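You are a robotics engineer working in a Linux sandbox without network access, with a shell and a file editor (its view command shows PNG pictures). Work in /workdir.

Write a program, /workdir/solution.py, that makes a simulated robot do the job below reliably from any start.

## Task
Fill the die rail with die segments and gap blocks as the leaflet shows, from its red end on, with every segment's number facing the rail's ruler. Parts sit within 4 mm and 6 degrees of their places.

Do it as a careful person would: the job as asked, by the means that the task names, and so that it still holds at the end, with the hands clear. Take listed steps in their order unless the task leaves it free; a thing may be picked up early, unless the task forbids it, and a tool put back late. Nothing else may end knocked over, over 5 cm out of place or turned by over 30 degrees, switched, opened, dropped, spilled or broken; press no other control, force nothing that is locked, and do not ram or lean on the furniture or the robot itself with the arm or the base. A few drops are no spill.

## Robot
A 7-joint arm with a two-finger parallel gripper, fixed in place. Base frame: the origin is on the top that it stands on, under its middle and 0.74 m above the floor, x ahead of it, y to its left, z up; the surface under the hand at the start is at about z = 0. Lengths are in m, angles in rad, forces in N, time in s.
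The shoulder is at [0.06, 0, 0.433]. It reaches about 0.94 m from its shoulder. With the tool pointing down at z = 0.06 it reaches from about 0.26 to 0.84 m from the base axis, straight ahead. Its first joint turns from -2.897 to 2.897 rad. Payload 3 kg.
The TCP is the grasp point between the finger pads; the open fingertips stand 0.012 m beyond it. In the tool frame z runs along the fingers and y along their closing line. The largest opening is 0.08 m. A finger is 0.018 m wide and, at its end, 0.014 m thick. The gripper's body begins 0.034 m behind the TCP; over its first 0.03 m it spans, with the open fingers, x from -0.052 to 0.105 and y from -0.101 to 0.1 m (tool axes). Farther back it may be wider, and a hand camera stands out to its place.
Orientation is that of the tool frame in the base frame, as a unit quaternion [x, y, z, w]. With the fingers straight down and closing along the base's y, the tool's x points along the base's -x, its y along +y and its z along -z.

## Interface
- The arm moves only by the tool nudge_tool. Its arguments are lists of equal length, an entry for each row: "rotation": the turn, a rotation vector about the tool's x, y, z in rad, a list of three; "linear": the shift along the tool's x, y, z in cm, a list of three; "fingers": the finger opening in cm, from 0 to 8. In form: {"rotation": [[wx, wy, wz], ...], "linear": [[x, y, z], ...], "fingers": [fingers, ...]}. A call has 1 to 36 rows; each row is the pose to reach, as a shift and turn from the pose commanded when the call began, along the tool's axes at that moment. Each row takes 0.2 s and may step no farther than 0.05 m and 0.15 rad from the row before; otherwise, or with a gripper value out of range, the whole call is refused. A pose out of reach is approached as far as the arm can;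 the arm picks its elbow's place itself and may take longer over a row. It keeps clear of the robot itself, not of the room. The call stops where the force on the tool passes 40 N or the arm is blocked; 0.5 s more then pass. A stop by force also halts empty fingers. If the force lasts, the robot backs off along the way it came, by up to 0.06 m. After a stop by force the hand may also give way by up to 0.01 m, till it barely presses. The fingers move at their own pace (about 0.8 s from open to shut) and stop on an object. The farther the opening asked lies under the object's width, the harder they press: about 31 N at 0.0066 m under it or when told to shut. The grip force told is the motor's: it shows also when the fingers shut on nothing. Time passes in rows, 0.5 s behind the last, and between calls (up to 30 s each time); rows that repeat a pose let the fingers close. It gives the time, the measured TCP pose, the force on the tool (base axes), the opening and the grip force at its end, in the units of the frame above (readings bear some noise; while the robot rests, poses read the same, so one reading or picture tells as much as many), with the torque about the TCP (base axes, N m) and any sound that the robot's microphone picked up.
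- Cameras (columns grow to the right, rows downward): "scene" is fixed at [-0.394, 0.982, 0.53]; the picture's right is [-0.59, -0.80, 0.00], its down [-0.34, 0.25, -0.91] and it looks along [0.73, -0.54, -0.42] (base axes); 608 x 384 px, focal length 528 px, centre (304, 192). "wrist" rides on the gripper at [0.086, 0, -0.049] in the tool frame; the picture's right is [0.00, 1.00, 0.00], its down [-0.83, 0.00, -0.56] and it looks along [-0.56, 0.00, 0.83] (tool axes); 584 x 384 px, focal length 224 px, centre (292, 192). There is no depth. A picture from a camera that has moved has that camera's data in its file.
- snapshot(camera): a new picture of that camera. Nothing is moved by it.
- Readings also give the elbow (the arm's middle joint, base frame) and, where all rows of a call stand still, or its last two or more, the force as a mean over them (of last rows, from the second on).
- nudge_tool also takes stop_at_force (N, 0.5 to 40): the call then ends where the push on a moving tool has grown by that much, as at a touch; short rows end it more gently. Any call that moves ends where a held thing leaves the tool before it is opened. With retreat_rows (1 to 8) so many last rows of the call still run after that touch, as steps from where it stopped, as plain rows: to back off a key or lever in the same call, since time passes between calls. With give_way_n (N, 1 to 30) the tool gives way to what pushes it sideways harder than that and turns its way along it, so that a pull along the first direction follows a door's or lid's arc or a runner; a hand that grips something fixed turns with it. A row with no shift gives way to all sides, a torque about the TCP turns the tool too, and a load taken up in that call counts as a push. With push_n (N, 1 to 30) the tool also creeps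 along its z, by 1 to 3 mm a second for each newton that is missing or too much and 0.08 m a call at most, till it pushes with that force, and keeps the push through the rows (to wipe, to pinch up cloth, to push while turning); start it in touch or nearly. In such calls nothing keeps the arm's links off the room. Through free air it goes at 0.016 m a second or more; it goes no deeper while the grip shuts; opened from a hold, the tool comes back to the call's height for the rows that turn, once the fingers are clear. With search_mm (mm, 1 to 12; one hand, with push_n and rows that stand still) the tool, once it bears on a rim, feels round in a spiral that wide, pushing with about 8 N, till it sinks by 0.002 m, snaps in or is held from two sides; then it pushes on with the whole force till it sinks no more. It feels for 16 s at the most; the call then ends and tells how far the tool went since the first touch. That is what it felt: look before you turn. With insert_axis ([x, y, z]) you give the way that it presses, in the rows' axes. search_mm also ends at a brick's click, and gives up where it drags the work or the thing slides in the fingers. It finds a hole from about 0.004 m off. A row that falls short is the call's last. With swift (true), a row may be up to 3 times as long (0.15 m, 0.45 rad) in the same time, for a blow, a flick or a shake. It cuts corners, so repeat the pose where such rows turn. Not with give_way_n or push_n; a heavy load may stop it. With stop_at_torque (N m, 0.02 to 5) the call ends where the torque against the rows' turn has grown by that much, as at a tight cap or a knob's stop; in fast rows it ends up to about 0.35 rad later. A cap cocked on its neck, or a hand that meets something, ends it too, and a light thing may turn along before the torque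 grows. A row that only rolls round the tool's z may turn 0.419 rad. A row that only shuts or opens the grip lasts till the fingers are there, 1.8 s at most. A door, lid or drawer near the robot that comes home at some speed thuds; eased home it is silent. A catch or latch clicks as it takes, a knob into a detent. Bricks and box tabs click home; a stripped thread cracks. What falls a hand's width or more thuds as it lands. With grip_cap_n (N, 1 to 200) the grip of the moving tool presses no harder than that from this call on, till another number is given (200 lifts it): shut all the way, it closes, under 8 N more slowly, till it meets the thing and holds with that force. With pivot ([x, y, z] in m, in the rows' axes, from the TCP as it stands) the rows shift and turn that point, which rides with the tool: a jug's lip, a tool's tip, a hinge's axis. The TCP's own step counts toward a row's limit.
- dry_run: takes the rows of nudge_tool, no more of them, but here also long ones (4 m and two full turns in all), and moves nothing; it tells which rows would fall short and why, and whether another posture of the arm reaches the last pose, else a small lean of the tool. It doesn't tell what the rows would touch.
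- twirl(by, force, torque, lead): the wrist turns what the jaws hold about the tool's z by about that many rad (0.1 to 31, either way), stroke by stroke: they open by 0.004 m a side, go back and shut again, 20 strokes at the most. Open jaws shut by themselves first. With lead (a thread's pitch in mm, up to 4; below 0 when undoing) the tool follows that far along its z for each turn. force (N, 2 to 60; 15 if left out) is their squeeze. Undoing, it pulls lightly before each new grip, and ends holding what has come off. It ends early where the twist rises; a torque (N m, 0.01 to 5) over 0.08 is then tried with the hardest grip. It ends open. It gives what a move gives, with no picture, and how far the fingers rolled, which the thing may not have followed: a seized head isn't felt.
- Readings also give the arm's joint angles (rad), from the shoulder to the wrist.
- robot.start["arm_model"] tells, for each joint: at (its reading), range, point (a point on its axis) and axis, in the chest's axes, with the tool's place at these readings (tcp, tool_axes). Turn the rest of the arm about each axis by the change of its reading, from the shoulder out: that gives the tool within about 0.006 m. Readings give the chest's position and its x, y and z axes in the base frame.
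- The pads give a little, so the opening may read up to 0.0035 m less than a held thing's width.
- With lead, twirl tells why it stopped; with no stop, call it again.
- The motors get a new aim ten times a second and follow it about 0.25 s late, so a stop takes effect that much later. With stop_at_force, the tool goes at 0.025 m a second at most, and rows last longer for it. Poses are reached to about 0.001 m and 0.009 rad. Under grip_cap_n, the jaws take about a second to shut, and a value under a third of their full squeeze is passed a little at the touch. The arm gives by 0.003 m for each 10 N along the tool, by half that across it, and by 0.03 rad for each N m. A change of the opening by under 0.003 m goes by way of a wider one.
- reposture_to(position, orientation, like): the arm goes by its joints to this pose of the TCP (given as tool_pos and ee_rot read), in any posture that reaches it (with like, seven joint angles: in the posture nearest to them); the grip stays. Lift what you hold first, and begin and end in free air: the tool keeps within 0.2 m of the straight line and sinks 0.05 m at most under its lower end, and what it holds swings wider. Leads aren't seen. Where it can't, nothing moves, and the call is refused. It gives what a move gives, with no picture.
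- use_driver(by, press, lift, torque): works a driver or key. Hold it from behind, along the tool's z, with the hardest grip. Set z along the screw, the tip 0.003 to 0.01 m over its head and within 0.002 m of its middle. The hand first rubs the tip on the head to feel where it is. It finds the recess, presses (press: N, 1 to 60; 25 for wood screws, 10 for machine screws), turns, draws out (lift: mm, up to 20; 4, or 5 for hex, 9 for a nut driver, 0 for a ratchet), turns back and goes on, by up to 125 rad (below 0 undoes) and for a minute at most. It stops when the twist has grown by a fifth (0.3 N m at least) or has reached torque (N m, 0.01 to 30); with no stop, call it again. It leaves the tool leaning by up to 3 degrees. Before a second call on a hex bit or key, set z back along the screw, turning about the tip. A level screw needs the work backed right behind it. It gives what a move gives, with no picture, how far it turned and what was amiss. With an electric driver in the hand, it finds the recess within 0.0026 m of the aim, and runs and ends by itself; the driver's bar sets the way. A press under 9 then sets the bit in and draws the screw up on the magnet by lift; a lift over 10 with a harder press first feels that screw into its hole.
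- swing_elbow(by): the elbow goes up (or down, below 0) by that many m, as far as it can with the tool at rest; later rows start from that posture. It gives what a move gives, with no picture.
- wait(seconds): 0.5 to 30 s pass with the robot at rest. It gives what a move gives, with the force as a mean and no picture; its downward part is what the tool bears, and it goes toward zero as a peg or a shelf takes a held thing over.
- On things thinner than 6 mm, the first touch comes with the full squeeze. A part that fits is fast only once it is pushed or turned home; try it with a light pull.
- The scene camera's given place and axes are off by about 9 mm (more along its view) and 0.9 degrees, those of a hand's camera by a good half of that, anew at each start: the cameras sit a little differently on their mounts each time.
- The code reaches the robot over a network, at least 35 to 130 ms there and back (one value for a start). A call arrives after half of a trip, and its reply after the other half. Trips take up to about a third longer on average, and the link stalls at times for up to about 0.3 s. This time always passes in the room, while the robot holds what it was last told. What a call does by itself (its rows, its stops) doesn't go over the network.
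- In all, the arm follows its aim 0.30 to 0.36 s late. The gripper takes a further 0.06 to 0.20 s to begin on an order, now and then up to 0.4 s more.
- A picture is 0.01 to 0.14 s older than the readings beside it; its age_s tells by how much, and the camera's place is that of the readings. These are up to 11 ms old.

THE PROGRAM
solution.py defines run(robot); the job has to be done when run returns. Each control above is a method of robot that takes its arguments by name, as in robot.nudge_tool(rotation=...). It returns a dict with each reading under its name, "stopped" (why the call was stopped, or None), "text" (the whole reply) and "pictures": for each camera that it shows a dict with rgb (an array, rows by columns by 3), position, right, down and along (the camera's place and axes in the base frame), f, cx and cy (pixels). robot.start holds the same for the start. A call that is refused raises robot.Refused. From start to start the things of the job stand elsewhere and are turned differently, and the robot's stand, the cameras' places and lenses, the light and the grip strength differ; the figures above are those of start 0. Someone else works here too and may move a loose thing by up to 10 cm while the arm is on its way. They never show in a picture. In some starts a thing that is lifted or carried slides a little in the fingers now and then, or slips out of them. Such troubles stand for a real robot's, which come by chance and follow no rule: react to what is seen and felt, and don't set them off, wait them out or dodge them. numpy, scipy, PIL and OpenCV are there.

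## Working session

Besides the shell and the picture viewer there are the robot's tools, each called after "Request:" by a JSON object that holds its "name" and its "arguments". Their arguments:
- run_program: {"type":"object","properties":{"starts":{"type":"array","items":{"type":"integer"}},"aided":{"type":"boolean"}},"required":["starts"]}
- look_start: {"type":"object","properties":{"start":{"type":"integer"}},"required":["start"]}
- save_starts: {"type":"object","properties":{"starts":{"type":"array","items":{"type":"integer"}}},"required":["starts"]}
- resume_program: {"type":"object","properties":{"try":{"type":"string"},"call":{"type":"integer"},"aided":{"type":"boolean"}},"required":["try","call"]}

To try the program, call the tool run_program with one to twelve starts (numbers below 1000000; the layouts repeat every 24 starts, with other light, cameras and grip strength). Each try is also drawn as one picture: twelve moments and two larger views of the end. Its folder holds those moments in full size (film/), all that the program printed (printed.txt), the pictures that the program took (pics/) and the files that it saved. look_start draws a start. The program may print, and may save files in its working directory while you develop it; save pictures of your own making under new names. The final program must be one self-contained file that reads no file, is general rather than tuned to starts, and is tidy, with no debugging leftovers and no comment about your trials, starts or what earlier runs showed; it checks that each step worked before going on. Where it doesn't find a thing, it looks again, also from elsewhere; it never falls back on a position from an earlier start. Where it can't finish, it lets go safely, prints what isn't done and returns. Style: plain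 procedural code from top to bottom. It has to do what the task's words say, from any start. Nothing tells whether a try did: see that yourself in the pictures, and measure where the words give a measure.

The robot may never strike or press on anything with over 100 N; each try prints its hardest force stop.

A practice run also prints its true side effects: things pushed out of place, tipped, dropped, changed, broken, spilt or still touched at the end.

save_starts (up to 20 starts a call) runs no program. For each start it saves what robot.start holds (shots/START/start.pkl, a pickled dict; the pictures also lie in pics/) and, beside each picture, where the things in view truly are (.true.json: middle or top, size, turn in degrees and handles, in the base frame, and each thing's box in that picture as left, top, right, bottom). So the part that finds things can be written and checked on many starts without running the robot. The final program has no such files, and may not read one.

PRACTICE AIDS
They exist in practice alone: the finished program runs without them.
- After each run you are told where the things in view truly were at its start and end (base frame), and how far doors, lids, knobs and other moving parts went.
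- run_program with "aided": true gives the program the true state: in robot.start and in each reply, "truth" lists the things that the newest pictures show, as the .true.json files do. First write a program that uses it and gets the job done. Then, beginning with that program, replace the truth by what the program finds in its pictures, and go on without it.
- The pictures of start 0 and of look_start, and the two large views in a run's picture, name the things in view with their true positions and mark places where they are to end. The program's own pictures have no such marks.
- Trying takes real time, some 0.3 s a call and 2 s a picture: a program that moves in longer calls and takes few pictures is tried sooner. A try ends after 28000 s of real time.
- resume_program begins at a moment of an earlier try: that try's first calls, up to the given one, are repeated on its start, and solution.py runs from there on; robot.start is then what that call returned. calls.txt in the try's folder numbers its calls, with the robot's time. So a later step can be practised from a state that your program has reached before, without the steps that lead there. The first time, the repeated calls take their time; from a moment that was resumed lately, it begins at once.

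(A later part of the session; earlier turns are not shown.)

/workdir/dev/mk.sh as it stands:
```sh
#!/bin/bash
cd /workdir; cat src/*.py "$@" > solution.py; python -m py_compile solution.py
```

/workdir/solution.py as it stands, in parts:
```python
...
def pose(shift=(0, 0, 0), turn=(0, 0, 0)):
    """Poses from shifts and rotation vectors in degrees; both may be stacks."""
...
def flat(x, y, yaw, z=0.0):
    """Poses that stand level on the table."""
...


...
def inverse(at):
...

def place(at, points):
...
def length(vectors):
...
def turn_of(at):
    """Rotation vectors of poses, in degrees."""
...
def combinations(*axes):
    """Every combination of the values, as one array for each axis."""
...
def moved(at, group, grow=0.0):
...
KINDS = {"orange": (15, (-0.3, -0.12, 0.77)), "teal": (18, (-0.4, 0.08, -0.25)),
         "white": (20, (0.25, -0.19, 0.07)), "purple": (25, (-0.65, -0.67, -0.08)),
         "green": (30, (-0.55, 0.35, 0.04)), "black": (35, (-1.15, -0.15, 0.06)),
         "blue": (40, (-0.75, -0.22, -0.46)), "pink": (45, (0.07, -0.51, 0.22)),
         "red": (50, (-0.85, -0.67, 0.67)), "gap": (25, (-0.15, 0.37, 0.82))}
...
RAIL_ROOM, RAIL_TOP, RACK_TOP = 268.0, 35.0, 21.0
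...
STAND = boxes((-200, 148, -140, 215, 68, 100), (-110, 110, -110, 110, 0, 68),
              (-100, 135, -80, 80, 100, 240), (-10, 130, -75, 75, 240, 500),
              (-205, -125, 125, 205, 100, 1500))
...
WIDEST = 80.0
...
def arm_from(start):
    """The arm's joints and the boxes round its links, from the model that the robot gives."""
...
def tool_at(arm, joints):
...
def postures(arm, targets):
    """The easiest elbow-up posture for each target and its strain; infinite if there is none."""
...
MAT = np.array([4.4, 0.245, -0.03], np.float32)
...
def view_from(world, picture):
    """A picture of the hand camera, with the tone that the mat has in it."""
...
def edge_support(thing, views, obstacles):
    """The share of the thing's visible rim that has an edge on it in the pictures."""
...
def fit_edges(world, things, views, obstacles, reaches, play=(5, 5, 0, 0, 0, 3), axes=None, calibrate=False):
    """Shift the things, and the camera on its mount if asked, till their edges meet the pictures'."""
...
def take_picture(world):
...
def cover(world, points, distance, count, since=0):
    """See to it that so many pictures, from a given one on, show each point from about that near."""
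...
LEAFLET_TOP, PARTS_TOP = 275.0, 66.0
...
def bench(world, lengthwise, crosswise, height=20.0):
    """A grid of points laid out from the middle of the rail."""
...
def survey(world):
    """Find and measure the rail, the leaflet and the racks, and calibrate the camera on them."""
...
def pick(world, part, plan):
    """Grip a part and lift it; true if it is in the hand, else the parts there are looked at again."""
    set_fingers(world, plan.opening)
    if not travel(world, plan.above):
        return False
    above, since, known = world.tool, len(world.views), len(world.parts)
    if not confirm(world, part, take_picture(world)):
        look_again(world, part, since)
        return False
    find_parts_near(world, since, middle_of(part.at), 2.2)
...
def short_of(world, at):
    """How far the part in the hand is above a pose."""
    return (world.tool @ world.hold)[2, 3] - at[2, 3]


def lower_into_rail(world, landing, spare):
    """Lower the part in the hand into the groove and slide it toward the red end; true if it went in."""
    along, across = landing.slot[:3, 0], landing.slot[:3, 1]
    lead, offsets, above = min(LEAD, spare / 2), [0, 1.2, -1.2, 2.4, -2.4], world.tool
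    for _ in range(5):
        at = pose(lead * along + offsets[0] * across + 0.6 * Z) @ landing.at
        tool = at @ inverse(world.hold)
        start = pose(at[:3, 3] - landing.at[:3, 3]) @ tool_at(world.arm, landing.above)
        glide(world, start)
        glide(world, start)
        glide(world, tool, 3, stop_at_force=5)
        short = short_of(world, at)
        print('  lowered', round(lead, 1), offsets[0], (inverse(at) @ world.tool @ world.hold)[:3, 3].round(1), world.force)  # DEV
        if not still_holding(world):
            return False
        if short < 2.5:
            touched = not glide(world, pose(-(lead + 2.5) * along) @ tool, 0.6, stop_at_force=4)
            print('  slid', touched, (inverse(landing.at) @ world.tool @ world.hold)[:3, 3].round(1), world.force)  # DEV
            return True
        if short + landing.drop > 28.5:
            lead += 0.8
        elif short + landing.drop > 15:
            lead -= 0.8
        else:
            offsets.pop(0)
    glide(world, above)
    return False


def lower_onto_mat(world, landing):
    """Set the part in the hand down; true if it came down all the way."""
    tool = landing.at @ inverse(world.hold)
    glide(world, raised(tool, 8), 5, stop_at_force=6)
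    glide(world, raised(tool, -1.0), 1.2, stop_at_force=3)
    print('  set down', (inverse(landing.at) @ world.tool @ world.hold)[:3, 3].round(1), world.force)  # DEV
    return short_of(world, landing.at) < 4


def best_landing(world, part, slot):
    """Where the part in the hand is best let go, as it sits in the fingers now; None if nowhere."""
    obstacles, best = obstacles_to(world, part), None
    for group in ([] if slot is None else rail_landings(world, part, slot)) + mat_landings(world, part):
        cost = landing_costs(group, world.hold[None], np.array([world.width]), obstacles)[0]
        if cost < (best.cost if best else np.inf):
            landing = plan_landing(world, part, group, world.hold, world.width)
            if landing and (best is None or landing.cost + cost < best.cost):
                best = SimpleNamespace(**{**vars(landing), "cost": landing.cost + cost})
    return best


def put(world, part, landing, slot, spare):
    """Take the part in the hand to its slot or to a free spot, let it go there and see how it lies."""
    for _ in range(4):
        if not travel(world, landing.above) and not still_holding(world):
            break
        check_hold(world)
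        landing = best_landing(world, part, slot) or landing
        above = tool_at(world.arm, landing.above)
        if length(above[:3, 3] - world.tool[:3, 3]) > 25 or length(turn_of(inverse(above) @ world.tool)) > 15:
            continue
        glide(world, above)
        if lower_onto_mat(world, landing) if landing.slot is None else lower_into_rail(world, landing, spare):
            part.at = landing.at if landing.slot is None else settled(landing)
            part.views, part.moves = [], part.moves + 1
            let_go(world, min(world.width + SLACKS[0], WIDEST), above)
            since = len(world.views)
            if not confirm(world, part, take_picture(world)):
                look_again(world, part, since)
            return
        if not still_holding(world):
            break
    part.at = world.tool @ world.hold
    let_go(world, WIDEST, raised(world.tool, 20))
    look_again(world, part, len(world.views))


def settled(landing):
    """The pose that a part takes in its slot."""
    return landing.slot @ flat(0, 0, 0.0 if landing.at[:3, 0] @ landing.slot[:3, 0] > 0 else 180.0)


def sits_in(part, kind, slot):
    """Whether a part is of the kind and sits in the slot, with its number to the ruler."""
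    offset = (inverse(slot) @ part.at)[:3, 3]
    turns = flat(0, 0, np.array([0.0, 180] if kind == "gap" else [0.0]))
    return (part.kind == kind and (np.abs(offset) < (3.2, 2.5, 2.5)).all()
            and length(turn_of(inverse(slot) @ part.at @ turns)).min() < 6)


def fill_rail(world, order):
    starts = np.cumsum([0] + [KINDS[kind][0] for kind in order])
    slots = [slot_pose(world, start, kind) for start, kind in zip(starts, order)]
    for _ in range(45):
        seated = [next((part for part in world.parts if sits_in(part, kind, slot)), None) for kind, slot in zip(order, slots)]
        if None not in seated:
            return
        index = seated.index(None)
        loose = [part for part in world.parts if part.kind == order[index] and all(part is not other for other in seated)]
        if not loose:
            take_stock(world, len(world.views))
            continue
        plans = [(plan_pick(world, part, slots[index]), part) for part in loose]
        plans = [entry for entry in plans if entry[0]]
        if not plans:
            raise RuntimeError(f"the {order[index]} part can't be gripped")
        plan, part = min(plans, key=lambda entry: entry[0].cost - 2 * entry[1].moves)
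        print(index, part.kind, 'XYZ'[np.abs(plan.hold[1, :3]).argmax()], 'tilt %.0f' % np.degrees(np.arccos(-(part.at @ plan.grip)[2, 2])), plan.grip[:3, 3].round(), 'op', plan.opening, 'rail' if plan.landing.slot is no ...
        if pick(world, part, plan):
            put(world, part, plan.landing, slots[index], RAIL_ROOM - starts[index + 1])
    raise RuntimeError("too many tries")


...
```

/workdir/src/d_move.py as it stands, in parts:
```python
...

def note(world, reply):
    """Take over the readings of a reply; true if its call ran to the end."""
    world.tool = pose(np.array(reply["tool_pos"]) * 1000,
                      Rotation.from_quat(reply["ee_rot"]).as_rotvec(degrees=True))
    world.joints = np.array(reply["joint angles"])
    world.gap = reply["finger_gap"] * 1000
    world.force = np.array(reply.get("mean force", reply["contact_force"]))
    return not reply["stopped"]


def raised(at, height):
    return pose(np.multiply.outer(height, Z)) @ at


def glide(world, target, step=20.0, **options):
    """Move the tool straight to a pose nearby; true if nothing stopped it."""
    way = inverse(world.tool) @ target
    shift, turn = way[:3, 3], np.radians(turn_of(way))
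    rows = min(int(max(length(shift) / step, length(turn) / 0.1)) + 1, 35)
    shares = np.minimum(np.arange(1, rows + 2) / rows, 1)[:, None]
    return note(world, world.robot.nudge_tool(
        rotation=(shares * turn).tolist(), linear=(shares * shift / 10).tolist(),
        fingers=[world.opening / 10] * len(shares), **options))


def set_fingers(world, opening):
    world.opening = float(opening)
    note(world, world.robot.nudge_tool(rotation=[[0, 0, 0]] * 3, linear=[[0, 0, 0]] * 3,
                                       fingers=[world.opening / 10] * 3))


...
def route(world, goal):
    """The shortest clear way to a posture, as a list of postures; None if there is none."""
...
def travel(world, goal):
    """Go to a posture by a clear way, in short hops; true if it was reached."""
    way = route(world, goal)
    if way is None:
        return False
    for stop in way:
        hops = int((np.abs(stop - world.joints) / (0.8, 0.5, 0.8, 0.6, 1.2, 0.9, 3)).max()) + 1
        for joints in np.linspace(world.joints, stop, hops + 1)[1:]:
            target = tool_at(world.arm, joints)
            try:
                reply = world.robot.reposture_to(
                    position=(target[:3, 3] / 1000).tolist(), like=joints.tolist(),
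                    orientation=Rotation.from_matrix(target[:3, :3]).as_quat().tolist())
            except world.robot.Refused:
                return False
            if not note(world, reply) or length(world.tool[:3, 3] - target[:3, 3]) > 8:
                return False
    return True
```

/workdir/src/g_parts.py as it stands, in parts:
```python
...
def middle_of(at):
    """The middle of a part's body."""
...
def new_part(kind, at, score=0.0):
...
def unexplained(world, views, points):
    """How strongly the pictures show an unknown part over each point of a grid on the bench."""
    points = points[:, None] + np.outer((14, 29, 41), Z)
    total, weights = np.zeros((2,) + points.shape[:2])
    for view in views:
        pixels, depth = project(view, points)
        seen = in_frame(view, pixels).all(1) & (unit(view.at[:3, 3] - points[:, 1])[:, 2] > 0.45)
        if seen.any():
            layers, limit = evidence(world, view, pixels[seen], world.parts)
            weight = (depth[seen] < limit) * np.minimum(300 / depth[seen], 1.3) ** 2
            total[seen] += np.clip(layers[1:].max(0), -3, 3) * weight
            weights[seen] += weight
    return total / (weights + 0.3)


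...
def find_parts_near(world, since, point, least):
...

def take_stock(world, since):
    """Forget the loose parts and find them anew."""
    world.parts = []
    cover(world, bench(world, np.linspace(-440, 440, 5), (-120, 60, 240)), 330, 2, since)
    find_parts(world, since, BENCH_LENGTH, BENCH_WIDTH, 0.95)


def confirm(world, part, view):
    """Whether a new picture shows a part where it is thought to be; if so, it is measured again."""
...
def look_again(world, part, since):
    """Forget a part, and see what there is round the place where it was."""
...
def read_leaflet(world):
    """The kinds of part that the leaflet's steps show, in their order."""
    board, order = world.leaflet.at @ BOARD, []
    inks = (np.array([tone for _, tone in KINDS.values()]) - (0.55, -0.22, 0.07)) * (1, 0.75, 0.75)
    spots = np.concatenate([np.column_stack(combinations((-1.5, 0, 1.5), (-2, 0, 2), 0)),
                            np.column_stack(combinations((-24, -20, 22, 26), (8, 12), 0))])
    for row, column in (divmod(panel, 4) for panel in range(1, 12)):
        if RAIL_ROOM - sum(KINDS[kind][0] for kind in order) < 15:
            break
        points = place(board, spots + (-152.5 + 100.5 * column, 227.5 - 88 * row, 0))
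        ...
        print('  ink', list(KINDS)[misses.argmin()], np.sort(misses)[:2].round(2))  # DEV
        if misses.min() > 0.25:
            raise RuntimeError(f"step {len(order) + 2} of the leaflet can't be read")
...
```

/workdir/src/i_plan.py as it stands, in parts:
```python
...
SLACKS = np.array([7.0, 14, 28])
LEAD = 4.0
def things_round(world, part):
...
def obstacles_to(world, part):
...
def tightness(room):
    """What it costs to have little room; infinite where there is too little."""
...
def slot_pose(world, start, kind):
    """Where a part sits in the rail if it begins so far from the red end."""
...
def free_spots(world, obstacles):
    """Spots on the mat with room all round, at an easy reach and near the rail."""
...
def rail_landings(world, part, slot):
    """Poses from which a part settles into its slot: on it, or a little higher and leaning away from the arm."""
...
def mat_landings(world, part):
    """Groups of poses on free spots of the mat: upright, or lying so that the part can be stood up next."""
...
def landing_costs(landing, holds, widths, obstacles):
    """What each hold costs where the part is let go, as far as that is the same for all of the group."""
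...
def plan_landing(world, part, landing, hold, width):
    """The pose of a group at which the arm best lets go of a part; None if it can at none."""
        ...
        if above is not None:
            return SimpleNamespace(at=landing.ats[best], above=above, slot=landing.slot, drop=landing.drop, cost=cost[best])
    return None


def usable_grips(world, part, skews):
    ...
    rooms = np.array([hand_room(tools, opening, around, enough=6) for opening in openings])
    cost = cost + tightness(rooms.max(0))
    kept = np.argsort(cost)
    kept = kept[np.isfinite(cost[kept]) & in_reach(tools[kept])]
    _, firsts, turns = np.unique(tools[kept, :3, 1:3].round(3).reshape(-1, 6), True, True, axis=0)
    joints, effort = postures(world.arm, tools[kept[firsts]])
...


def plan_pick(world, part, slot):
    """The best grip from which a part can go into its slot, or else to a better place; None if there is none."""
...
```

```bash
cd /workdir && python - <<'E'
s=open('src/d_move.py').read()
old=s[s.index('def glide('):s.index('def set_fingers')]
new='''def glide(world, target, step=20.0, **options):
    """Move the tool straight to a pose nearby; true if it got there."""
    way = inverse(world.aim) @ target
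    shift, turn = way[:3, 3], np.radians(turn_of(way))
    rows = min(int(max(length(shift) / step, length(turn) / 0.1)) + 1, 35)
    shares = np.minimum(np.arange(1, rows + 2) / rows, 1)[:, None]
    return arrived(world, target, world.robot.nudge_tool(
        rotation=(shares * turn).tolist(), linear=(shares * shift / 10).tolist(),
        fingers=[world.opening / 10] * len(shares), **options))


'''
s=s.replace(old,new)
old=s[s.index('def note('):s.index('def raised')]
new='''def note(world, reply):
    """Take over the readings of a reply."""
    world.tool = pose(np.array(reply["tool_pos"]) * 1000,
                      Rotation.from_quat(reply["ee_rot"]).as_rotvec(degrees=True))
    world.joints = np.array(reply["joint angles"])
    world.gap = reply["finger_gap"] * 1000
    world.force = np.array(reply.get("mean force", reply["contact_force"]))  # DEV


def arrived(world, target, reply):
    """Whether a move ended at its target. The next one counts from there, or else from where it stopped."""
    note(world, reply)
    there = not reply["stopped"] and length(world.tool[:3, 3] - target[:3, 3]) < 6
    world.aim = target if there else world.tool
    if not there: print('    short', length(world.tool[:3, 3] - target[:3, 3]).round(1), (reply["stopped"] or reply["text"][-200:])[:90], 'call', len(world.robot.log) - 1)  # DEV
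    return there


'''
s=s.replace(old,new)
s=s.replace('''            if not note(world, reply) or length(world.tool[:3, 3] - target[:3, 3]) > 8:
                return False''','''            if not arrived(world, target, reply):
                return False''')
s=s.replace('''            except world.robot.Refused:
''','''            except world.robot.Refused:
                print('    refused', world.robot.log[-1][2])  # DEV
''')
s=s.replace('''    if way is None:
        return False''','''    if way is None:
        print('    no route')  # DEV
        return False''')
open('src/d_move.py','w').write(s)

s=open('src/i_plan.py').read()
s=s.replace('''    cost = cost + tightness(rooms.max(0))
''','''    cost = cost + tightness(rooms.max(0))
    for failed in world.failed_grips:
        cost += 1.5 * (length((tools - failed)[:, :3] * (20, 20, 20, 1)).max(1) < 6)
''')
open('src/i_plan.py','w').write(s)
E
cat > src/j_work.py <<'E'


# ---------------------------------------------------------------- handling

def still_holding(world):
    return world.gap > world.width - 6


def let_go(world, opening, above):
    world.held = None
    set_fingers(world, opening)
    glide(world, above, 10)


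def pick(world, part, plan):
    """Grip a part and lift it; true if it is in the hand, else the parts there are looked at again."""
    set_fingers(world, plan.opening)
    if travel(world, plan.above):
        above, since, known = world.aim, len(world.views), len(world.parts)
        if not confirm(world, part, take_picture(world)):
            look_again(world, part, since)
            return False
        find_parts_near(world, since, middle_of(part.at), 2.2)
        if len(world.parts) > known or not travel(world, plan.above):
            return False
        tool, world.width = part.at @ plan.grip, plan.width
        if glide(world, tool, 5, stop_at_force=8):
            print('  at grip', (inverse(tool) @ world.tool)[:3, 3].round(1), turn_of(inverse(tool) @ world.tool).round(1), world.force)  # DEV
            world.hold = pose((inverse(world.tool) @ tool)[:3, 3] * (1, 0, 1)) @ plan.hold
            set_fingers(world, 0)
            print('  gripped', round(world.gap, 1), plan.width, world.force)  # DEV
            if still_holding(world) and world.gap < plan.width + 2.5:
                world.held = part
                glide(world, above, 10)
                print('  lifted', round(world.gap, 1), world.force)  # DEV
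                if still_holding(world):
                    return True
        let_go(world, plan.opening, above)
        look_again(world, part, len(world.views))
    world.failed_grips.append(part.at @ plan.grip)
    return False


def check_hold(world):
    """Measure how the part sits in the fingers; true if it has slid."""
    view, shape = take_picture(world), world.held.shape
    dx, dz, pitch = combinations((0.0, -6, 6), (0.0, 6, -6, 12), (0.0, -12, 12, -24, 24))
    best = None
    for slide in pose(np.column_stack([dx, 0 * dx, dz]), np.outer(pitch, Y)):
        guess = new_part(world.held.kind, world.tool @ slide @ world.hold)
        fit_edges(world, [guess], [view], moved(guess.at, shape.core, -0.6), (8, 8, 6, 6, 4, 4, 3, 2, 1.5),
                  (4, 1, 4, 0.3, 6, 0.3), world.tool)
        guess.score = edge_support(guess, [view], moved(guess.at, shape.core, -0.6)) + 0.08 * (best is None)
        if best is None or guess.score > best.score:
            best = guess
        if best.score > 0.78:
            break
    slide = inverse(world.tool) @ best.at @ inverse(world.hold)
    print('  in hand', slide[:3, 3].round(1), turn_of(slide).round(1), round(best.score, 2))  # DEV
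    hold = pose(slide[:3, 3] * (1, 0, 1), turn_of(slide) * Y) @ world.hold
    slid = length(place(hold, shape.corners) - place(world.hold, shape.corners)).max() > 2.5
    if slid:
        world.hold = hold
    return slid


def short_of(world, at):
    """How far the part in the hand is above a pose."""
    return (world.tool @ world.hold)[2, 3] - at[2, 3]


def lower_into_rail(world, landing, spare):
    """Lower the part in the hand into the groove and slide it toward the red end; true if it went in.

    The height at which it is held up tells whether it met the part before it, the far end or the groove's rim."""
    along, across = landing.slot[:3, 0], landing.slot[:3, 1]
    lead, offsets = min(LEAD, spare / 2), [0, 1.3, -1.3, 2.6, -2.6, 0]
    for _ in range(5):
        shift = pose(lead * along + offsets[0] * across)
        tool = shift @ raised(landing.at, 0.7) @ inverse(world.hold)
        glide(world, shift @ landing.path @ landing.at @ inverse(world.hold))
        glide(world, tool, 3, stop_at_force=5)
        short = short_of(world, landing.at)
        print('  lowered', round(lead, 1), offsets[0], (inverse(landing.at) @ world.tool @ world.hold)[:3, 3].round(1), world.force)  # DEV
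        if not still_holding(world):
            return False
        if short < 4:
            touched = not glide(world, pose(-(lead + 6) * along + max(short - 0.7, 0) * Z) @ tool, 1, stop_at_force=7)
            print('  slid', touched, (inverse(landing.at) @ world.tool @ world.hold)[:3, 3].round(1), world.force)  # DEV
            return True
        if short + landing.drop > 28.5:
            lead += min(spare / 4, 2.5)
        elif short + landing.drop > 15:
            lead -= 0.8
        else:
            offsets.pop(0)
    return False


def lower_onto_mat(world, landing):
    """Set the part in the hand down by touch; true if it came down to the mat."""
    tool = landing.at @ inverse(world.hold)
    if glide(world, raised(tool, 6), 5, stop_at_force=5):
        glide(world, raised(tool, -2.0), 1.2, stop_at_force=3)
    print('  set down', (inverse(landing.at) @ world.tool @ world.hold)[:3, 3].round(1), world.force)  # DEV
    return short_of(world, landing.at) < 8


def best_landing(world, part, slot):
    """Where the part in the hand is best let go, as it sits in the fingers now; None if nowhere."""
    obstacles, best = obstacles_to(world, part), None
    for group in ([] if slot is None else rail_landings(world, part, slot)) + mat_landings(world, part):
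        cost = landing_costs(group, world.hold[None], np.array([world.width]), obstacles)[0]
        if cost < (best.cost if best else np.inf):
            landing = plan_landing(world, part, group, world.hold, world.width)
            if landing and (best is None or landing.cost + cost < best.cost):
                best = SimpleNamespace(**{**vars(landing), "cost": landing.cost + cost})
    return best


def abandon(world):
    """Set down whatever is still in the hand, on a free spot if one can be reached, and open the fingers."""
    part = world.held
    if still_holding(world):
        tools = raised(pose(free_spots(world, things_round(world, part)) * (1, 1, 0)), 170) @ pose(turn=turn_of(world.tool))
        joints, effort = postures(world.arm, tools)
        if np.isfinite(effort.min()):
            travel(world, joints[effort.argmin()])
        glide(world, raised(world.tool, 10 - world.tool[2, 3]), 5, stop_at_force=4)
    part.at = world.tool @ world.hold
    let_go(world, min(world.width + SLACKS[1], WIDEST), raised(world.aim, max(130 - world.tool[2, 3], 0)))


def put(world, part, landing, slot, spare):
    """Take the part in the hand to its slot or to a free spot, let it go there and see how it lies."""
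    for _ in range(4):
        there = travel(world, landing.above)
        if not still_holding(world):
            break
        above = world.aim
        if there and not check_hold(world):
            if lower_onto_mat(world, landing) if landing.slot is None else lower_into_rail(world, landing, spare):
                part.at = landing.at if landing.slot is None else settled(landing)
                part.views, part.moves = [], part.moves + 1
                let_go(world, min(world.width + SLACKS[0], WIDEST), above)
                since = len(world.views)
                if landing.slot is not None:
                    take_picture(world)
                elif not confirm(world, part, take_picture(world)):
                    look_again(world, part, since)
                return
            if not still_holding(world):
                break
            glide(world, above, 10)
            slot = None
        landing = best_landing(world, part, slot)
        if landing is None:
            break
    print('  abandon', round(world.gap, 1))  # DEV
    abandon(world)
    look_again(world, part, len(world.views))


def settled(landing):
    """The pose that a part takes in its slot."""
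    return landing.slot @ flat(0, 0, 0.0 if landing.at[:3, 0] @ landing.slot[:3, 0] > 0 else 180.0)


def sits_in(part, kind, slot):
    """Whether a part is of the kind and sits in the slot, with its number to the ruler."""
    offset = (inverse(slot) @ part.at)[:3, 3]
    turns = flat(0, 0, np.array([0.0, 180] if kind == "gap" else [0.0]))
    return (part.kind == kind and (np.abs(offset) < (3.2, 2.5, 2.5)).all()
            and length(turn_of(inverse(slot) @ part.at @ turns)).min() < 6)


def fill_rail(world, order):
    starts = np.cumsum([0] + [KINDS[kind][0] for kind in order])
    slots = [slot_pose(world, start, kind) for start, kind in zip(starts, order)]
    for _ in range(30):
        seated = [next((part for part in world.parts if sits_in(part, kind, slot)), None) for kind, slot in zip(order, slots)]
        if None not in seated:
            cover(world, bench(world, (-90, 0, 90), 0, 60), 170, 2, len(world.views))
            return
        index = seated.index(None)
        loose = [part for part in world.parts if part.kind == order[index] and all(part is not other for other in seated)]
        if not loose:
            print('restock')  # DEV
            take_stock(world, len(world.views), [part for part in seated if part])
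            continue
        plans = [(plan_pick(world, part, slots[index]), part) for part in loose]
        plans = [entry for entry in plans if entry[0]]
        if not plans:
            raise RuntimeError(f"the {order[index]} part can't be gripped")
        plan, part = min(plans, key=lambda entry: entry[0].cost - 2 * entry[1].moves)
        print(index, part.kind, 'XYZ'[np.abs(plan.hold[1, :3]).argmax()], 'tilt %.0f' % np.degrees(np.arccos(-(part.at @ plan.grip)[2, 2])), plan.grip[:3, 3].round(), 'op', plan.opening, 'rail' if plan.landing.slot is not None else 'mat', plan.landing.drop, 'cost %.1f' % plan.cost, 'call', len(world.robot.log))  # DEV
        if pick(world, part, plan):
            put(world, part, plan.landing, slots[index], RAIL_ROOM - starts[index + 1])
    raise RuntimeError("too many tries")


def run(robot):
    world = SimpleNamespace(robot=robot, arm=arm_from(robot.start), held=None, opening=WIDEST, mount=np.eye(4),
                            views=[], mat=MAT, walls=STAND, floor=LEAFLET_TOP, fixtures=[], parts=[], failed_grips=[])
    robot.world = world  # DEV
    note(world, robot.start)
    world.aim = world.tool
    world.camera = inverse(world.tool) @ view_from(world, robot.start["pictures"]["wrist"]).given
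    survey(world)
    print('survey', len(world.views), world.mount[:3, 3].round(1), turn_of(world.mount).round(2))  # DEV
    order = read_leaflet(world)
    take_stock(world, 0, [])
    print('stock', len(world.views), [part.kind for part in world.parts])  # DEV
    fill_rail(world, order)
    print('done', len(world.views))  # DEV
E
python - <<'E'
s=open('/workdir/src/g_parts.py').read()
s=s.replace('''def take_stock(world, since):
    """Forget the loose parts and find them anew."""
    world.parts = []
''','''def take_stock(world, since, kept):
    """Forget the parts, but for some, and find them anew."""
    world.parts = kept
''')
s=s.replace("if misses.min() > 0.25:","if misses.min() > 0.35:")
open('/workdir/src/g_parts.py','w').write(s)
s=open('/workdir/src/i_plan.py').read()
s=s.replace('''            return SimpleNamespace(at=landing.ats[best], above=above, slot=landing.slot, drop=landing.drop, cost=cost[best])''','''            return SimpleNamespace(at=landing.ats[best], above=above, path=tool_at(world.arm, above) @ inverse(tools[best]),
                                   slot=landing.slot, drop=landing.drop, cost=cost[best])''')
open('/workdir/src/i_plan.py','w').write(s)
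s=open('/workdir/src/d_move.py').read()
s=s.replace('''    way = route(world, goal)
''','''    if np.abs(goal - world.joints).max() < 0.03:
        return True
    way = route(world, goal)
''')
open('/workdir/src/d_move.py','w').write(s)
E
cat > dev/shim.py <<'E'


# ---- development shim (not part of the final program)
import pickle as _pk, time as _time, traceback as _tb
class _Cap(BaseException): pass
class _Rec:
    def __init__(s, robot):
        s._r = robot; s.start = robot.start; s.Refused = robot.Refused; s.log = [('start', {}, robot.start)]; s.states = {}; s.t = _time.time()
    def __getattr__(s, name):
        f = getattr(s._r, name)
        def call(**k):
            w = s.world
            if len(s.log) > 650: raise _Cap()
            s.states[len(s.log)] = dict(mount=w.mount.copy(), fix=[f.at.copy() for f in w.fixtures], parts=[(p.kind, p.at.copy()) for p in w.parts], held=w.held and w.held.kind, hold=getattr(w, 'hold', None))
            try: r = f(**k)
            except s.Refused as e:
                s.log.append((name, k, e.args)); raise
            s.log.append((name, k, r)); return r
        return call
_run = run
def run(robot):
    rec = _Rec(robot); t = _time.time(); c = _time.process_time()
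    import sys as _sys; _out = _sys.stdout; _sys.stdout = open('out.txt', 'w')
    np.set_printoptions(suppress=True, legacy='1.25')
    try: _run(rec)
    except (Exception, _Cap): print(_tb.format_exc())
    finally:
        _sys.stdout.close(); _sys.stdout = _out; print(''.join(open('out.txt').readlines()[-2:]).strip()[-200:])
        _pk.dump(rec.log, open('log.pkl', 'wb')); _pk.dump(rec.states, open('states.pkl', 'wb'))
        print('real %.0f s, cpu %.0f s, calls %d' % (_time.time() - t, _time.process_time() - c, len(rec.log)))
E
dev/mk.sh dev/shim.py && python -m pyflakes solution.py 2>&1 | head
```

```text
python3.13: No module named pyflakes
```

Request:
{"name": "run_program", "arguments": {"starts": [99,114,102,103], "aided": true}}

```text
start 99: the program ran to its end; ended at 731 s after 365 calls; force stops 0; side effects: none; picture: runs/017_start99/film.png
truly, at the start (base frame, m): red die segment middle [0.753, 0.155, 0.021], turned 44.0 degrees; white die segment middle [0.478, -0.018, 0.021], turned -158.0 degrees; gap block middle [0.627, 0.377, 0.015], turned 81.0 degrees; blue die segment middle [0.538, 0.148, 0.021], turned -60.0 degrees; orange die segment middle [0.5, 0.337, 0.021], turned 107.0 degrees; green die segment middle [0.442, 0.028, 0.021], turned 45.0 degrees; gap block middle [0.327, -0.288, 0.015], turned 84.0 degrees; purple die segment middle [0.465, -0.098, 0.021], turned 143.0 degrees; black die segment middle [0.311, -0.384, 0.021], turned 128.0 degrees; leaflet middle [0.607, -0.196, 0.133], turned -124.0 degrees; teal die segment middle [0.177, -0.29, 0.03], turned -135.0 degrees
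truly, at the end (base frame, m): red die segment middle [0.477, 0.173, 0.043], turned -135.0 degrees; white die segment middle [0.452, 0.148, 0.043], turned -135.0 degrees; gap block middle [0.436, 0.132, 0.037], turned 45.0 degrees; blue die segment middle [0.413, 0.109, 0.043], turned -135.0 degrees; orange die segment middle [0.393, 0.09, 0.043], turned -135.0 degrees; green die segment middle [0.378, 0.074, 0.043], turned -135.0 degrees; gap block middle [0.358, 0.054, 0.037], turned 45.0 degrees; purple die segment middle [0.341, 0.036, 0.043], turned -135.0 degrees; black die segment middle [0.319, 0.015, 0.043], turned -135.0 degrees; leaflet middle [0.607, -0.196, 0.133], turned -124.0 degrees; pink die segment middle [0.651, 0.184, 0.03], turned -135.0 degrees; teal die segment middle [0.177, -0.29, 0.03], turned -135.0 degrees
slid True [ 0.  -0.4  0.8] [-1.  -1.4 -2.8]
done 93
real 888 s, cpu 93 s, calls 366

start 114: the program ran to its end; ended at 672 s after 297 calls; force stops 0; side effects: none; picture: runs/017_start114/film.png
truly, at the start (base frame, m): red die segment middle [0.374, -0.34, 0.021], turned -112.0 degrees; white die segment middle [0.043, -0.368, 0.021], turned -144.0 degrees; gap block middle [0.491, -0.34, 0.015], turned -59.0 degrees; blue die segment middle [0.404, -0.25, 0.021], turned -2.0 degrees; orange die segment middle [0.69, -0.356, 0.021], turned -84.0 degrees; green die segment middle [0.317, -0.342, 0.021], turned -8.0 degrees; gap block middle [0.211, -0.222, 0.015], turned -93.0 degrees; purple die segment middle [0.223, -0.348, 0.021], turned -118.0 degrees; black die segment middle [0.141, -0.377, 0.021], turned -114.0 degrees; leaflet middle [0.401, -0.518, 0.133], turned -172.0 degrees; pink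 die segment middle [0.64, -0.28, 0.03], turned -180.0 degrees
truly, at the end (base frame, m): red die segment middle [0.509, -0.165, 0.043], turned -180.0 degrees; white die segment middle [0.474, -0.165, 0.043], turned -180.0 degrees; gap block middle [0.452, -0.165, 0.037], turned -180.0 degrees; blue die segment middle [0.419, -0.165, 0.043], turned -180.0 degrees; orange die segment middle [0.392, -0.165, 0.043], turned -180.0 degrees; green die segment middle [0.369, -0.165, 0.043], turned -180.0 degrees; gap block middle [0.342, -0.165, 0.037], turned 0.0 degrees; purple die segment middle [0.317, -0.165, 0.043], turned -180.0 degrees; black die segment middle [0.287, -0.165, 0.043], turned -180.0 degrees; leaflet middle [0.401, -0.518, 0.133], turned -172.0 degrees; pink die segment middle [0.64, -0.28, 0.03], turned -180.0 degrees; teal die segment middle [-0.03, -0.28, 0.03], turned -180.0 degrees
slid True [-0.9 -0.7  1.9] [-1.2 -0.3 -4.1]
done 71
real 818 s, cpu 71 s, calls 298

start 102: the program ran to its end; ended at 1288 s after 523 calls; force stops 0; side effects: none; picture: runs/017_start102/film.png
truly, at the start (base frame, m): red die segment middle [0.177, 0.418, 0.021], turned 35.0 degrees; white die segment middle [0.179, 0.354, 0.021], turned -11.0 degrees; gap block middle [0.316, 0.402, 0.015], turned 78.0 degrees; blue die segment middle [0.339, 0.061, 0.021], turned -150.0 degrees; orange die segment middle [0.299, 0.68, 0.021], turned -3.0 degrees; green die segment middle [0.284, -0.031, 0.021], turned -51.0 degrees; gap block middle [0.309, 0.123, 0.015], turned -33.0 degrees; purple die segment middle [0.055, 0.663, 0.021], turned 7.0 degrees; black die segment middle [0.174, 0.516, 0.021], turned 138.0 degrees; leaflet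 middle [0.46, 0.351, 0.133], turned -93.0 degrees; pink die segment middle [0.23, 0.64, 0.03], turned -90.0 degrees
truly, at the end (base frame, m): red die segment middle [0.115, 0.509, 0.043], turned -90.0 degrees; white die segment middle [0.115, 0.474, 0.043], turned -90.0 degrees; gap block middle [0.115, 0.451, 0.037], turned 90.0 degrees; blue die segment middle [0.333, 0.005, 0.016], turned -149.0 degrees; orange die segment middle [0.299, 0.68, 0.021], turned -3.0 degrees; green die segment middle [0.284, -0.031, 0.021], turned -51.0 degrees; gap block middle [0.309, 0.123, 0.015], turned -33.0 degrees; purple die segment middle [0.055, 0.663, 0.021], turned 7.0 degrees; black die segment middle [0.174, 0.516, 0.021], turned 138.0 degrees; teal die segment middle [0.23, -0.03, 0.03], turned -90.0 degrees; leaflet middle [0.46, 0.351, 0.133], turned -93.0 degrees
RuntimeError: too many tries
real 1717 s, cpu 313 s, calls 524

start 103: the program ran to its end; ended at 718 s after 333 calls; force stops 0; side effects: none; picture: runs/017_start103/film.png
truly, at the start (base frame, m): red die segment middle [0.292, 0.468, 0.021], turned 162.0 degrees; white die segment middle [0.048, 0.235, 0.021], turned 29.0 degrees; gap block middle [0.339, 0.778, 0.015], turned -30.0 degrees; blue die segment middle [0.381, 0.069, 0.021], turned 122.0 degrees; orange die segment middle [0.313, 0.637, 0.021], turned 176.0 degrees; gap block middle [0.394, -0.008, 0.015], turned -51.0 degrees; purple die segment middle [0.194, 0.375, 0.021], turned -113.0 degrees; black die segment middle [0.25, 0.373, 0.021], turned -91.0 degrees; pink die segment middle [0.23, 0.59, 0.03], turned -90.0 degrees; leaflet middle [0.447, 0.364, 0.133], turned -93.0 degrees
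truly, at the end (base frame, m): red die segment middle [0.115, 0.459, 0.043], turned -90.0 degrees; white die segment middle [0.115, 0.424, 0.043], turned -90.0 degrees; gap block middle [0.115, 0.292, 0.037], turned 90.0 degrees; blue die segment middle [0.115, 0.369, 0.043], turned -90.0 degrees; orange die segment middle [0.115, 0.342, 0.043], turned -90.0 degrees; green die segment middle [0.115, 0.319, 0.043], turned -90.0 degrees; gap block middle [0.115, 0.402, 0.037], turned -90.0 degrees; purple die segment middle [0.115, 0.267, 0.043], turned -90.0 degrees; black die segment middle [0.115, 0.237, 0.043], turned -90.0 degrees; leaflet middle [0.447, 0.364, 0.133], turned -93.0 degrees; pink die segment middle [0.23, 0.59, 0.03], turned -90.0 degrees
slid True [ 0.2 -0.2  1.2] [-0.3 -1.2 -2.7]
done 73
real 905 s, cpu 131 s, calls 334
```

```bash
cd /workdir; sed -n '/^stock/,$p' runs/017_start102/out.txt | cut -c1-150 | sed -n 20,125p
```

```text
  in hand [-0.4 -0.3 -0.5] [0.  0.1 0.2] 0.93
  lowered 4.0 0 [4.7 0.  0.9] [ 1.6 -0.4 -1.2]
    short 6.6 stopped in row 9: the force on the tool changed by as much as was asked; the commanded pos call 116
  slid True [ 0.5 -0.2  0.9] [ 0.5 -1.8 -0.8]
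2 gap X tilt 0 [ 0.  0. 23.] op 39.0 mat 0 cost 2.9 call 120
  confirm gap 5.8 gap 5.8 shift 1.0
  at grip [0.3 0.1 0.4] [ 0.1  0.1 -0.1] [-0.7 -0.4  0.5]
  gripped 24.5 25.0 [0.26 0.02 0.02]
  lifted 24.5 [-0.8  0.8  0.4]
  in hand [-1.5  0.3  0.5] [ 0.5 -1.8 -0.5] 1.05
    short 1.7 stopped in row 8: the force on the tool changed by as much as was asked; the commanded pos call 129
  set down [-0.2 -0.  -0.3] [-0.4  0.   0. ]
  confirm gap 6.0 gap 6.0 shift 0.7
2 gap Y tilt 0 [ 3.  0. 29.] op 46.0 rail 0 cost 1.0 call 133
  confirm gap 6.3 gap 6.3 shift 0.0
  at grip [-0.3 -0.1 -0.3] [ 0.1 -0.2  0.1] [-0.3 -0.2  0.7]
  gripped 30.9 32.0 [-0.02 -0.13  0.14]
  lifted 30.9 [ 0.7 -1.  -0.4]
  in hand [-0.1 -0.1 -0.7] [-0.2  0.1  0.1] 1.05
  lowered 4.0 0 [3.7 0.1 0.5] [-0.6 -0.2 -0.4]
    short 6.5 stopped in row 8: the force on the tool changed by as much as was asked; the commanded pos call 145
  slid True [ 0.4 -0.2 -0.1] [ 0.6 -0.5 -1.1]
3 blue Y tilt 10 [-0. -0. 31.] op 46.0 rail 0 cost 0.4 call 149
  confirm blue -8.8 orange -2.7 shift 0.3
spot 2.7 [530. 216.   0.]
  guess 2 blue 8.8 [('blue', 6.7)] [540. 233.  16.] 0.0
spot 1.0 [530. 174.   0.]
  guess 2 white 0.2 [('teal', 0.1)] [554. 170.  19.] 0.7
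3 blue X tilt 50 [-0. -6. 38.] op 54.0 mat 0 cost 6.1 call 161
  confirm blue 6.5 blue 6.5 shift 1.5
  at grip [0.  0.3 0.3] [-0.3 -0.   0. ] [0.7 0.5 0.6]
  gripped 39.7 40.0 [-0.07  0.01  0.04]
  lifted 39.7 [ 0.4  0.8 -3.3]
    no route
    no route
    no route
    no route
  abandon 39.7
    short 11.9 stopped in row 19: the force on the tool changed by as much as was asked; the commanded po call 169
spot 2.7 [530. 234.   0.]
  guess 2 blue 9.5 [('blue', 7.8)] [543. 232.  16.] 0.0
spot 1.1 [530. 246.   0.]
  guess 2 white 0.1 [('orange', 0.1)] [541. 238.  10.] 0.0
3 blue X tilt 50 [ 0. -6. 37.] op 54.0 mat 0 cost 6.0 call 179
  confirm blue 7.0 blue 7.1 shift 0.9
  at grip [ 0.2 -1.   0.2] [-0.   0.1  0.2] [-0.6  0.3  0.2]
  gripped 40.0 40.0 [ 0.21 -0.05  0.06]
  lifted 40.0 [-0.1  0.3 -3.1]
    no route
    no route
    no route
    no route
  abandon 40.0
    short 12.3 stopped in row 19: the force on the tool changed by as much as was asked; the commanded po call 185
spot 2.7 [530. 234.   0.]
  guess 2 blue 9.6 [('blue', 7.8)] [543. 232.  16.] 0.0
spot 1.1 [530. 246.   0.]
  guess 2 orange 0.1 [('teal', 0.1)] [535. 236.   8.] 0.0
3 blue X tilt 50 [ 0. -6. 37.] op 54.0 mat 0 cost 6.0 call 195
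  confirm blue 7.6 blue 7.6 shift 0.9
  at grip [-0.1  0.3  0.6] [ 0.1 -0.3 -0.1] [ 0.1  0.1 -0.2]
  gripped 40.0 40.0 [-0.17  0.21  0.1 ]
  lifted 40.0 [-0.8  0.  -2.8]
    no route
    no route
    no route
    no route
  abandon 40.0
    short 11.5 stopped in row 19: the force on the tool changed by as much as was asked; the commanded po call 201
spot 2.7 [530. 234.   0.]
  guess 2 blue 9.6 [('blue', 7.9)] [543. 232.  16.] 0.0
spot 1.0 [530. 246.   0.]
  guess 2 orange 0.2 [('teal', 0.2)] [545. 233.  10.] 0.0
3 blue X tilt 50 [ 0. -6. 38.] op 54.0 mat 0 cost 6.0 call 211
  confirm blue 6.7 blue 6.6 shift 1.3
  at grip [ 0.3 -0.5 -0.1] [-0.   0.1 -0.1] [0.9 0.2 0.6]
  gripped 39.9 40.0 [-0.11 -0.23  0.13]
  lifted 39.9 [ 0.  -0.8 -2.8]
    no route
    no route
    no route
    no route
  abandon 39.9
    short 12.1 stopped in row 19: the force on the tool changed by as much as was asked; the commanded po call 217
spot 2.6 [530. 234.   0.]
  guess 2 blue 9.6 [('blue', 7.9)] [542. 232.  16.] 0.0
spot 1.1 [530. 246.   0.]
  guess 2 teal 0.1 [('white', 0.1)] [534. 237.   9.] 0.0
3 blue X tilt 50 [ 0. -6. 38.] op 54.0 mat 0 cost 6.1 call 227
  confirm blue 7.2 blue 7.2 shift 1.2
  at grip [0.  0.5 0.2] [-0.   0.1 -0.2] [ 0.5 -1.1  0. ]
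  gripped 40.1 40.0 [-0.06  0.02  0.46]
  lifted 40.1 [ 0.8 -0.1 -2.9]
    no route
    no route
    no route
    no route
  abandon 40.1
    short 12.1 stopped in row 19: the force on the tool changed by as much as was asked; the commanded po call 233
spot 2.6 [536. 216.   0.]
  guess 2 blue 9.7 [('blue', 8.0)] [542. 232.  16.] 0.0
3 blue X tilt 50 [-0. -6. 38.] op 54.0 mat 0 cost 6.1 call 241
  confirm blue 6.5 blue 6.7 shift 0.0
  at grip [-0.1 -0.5  0.7] [-0.1 -0.1 -0.1] [ 0.3  0.1 -0.3]
  gripped 40.1 40.0 [-0.24 -0.18  0.1 ]
  lifted 40.1 [-1.1  0.5 -2.9]
```

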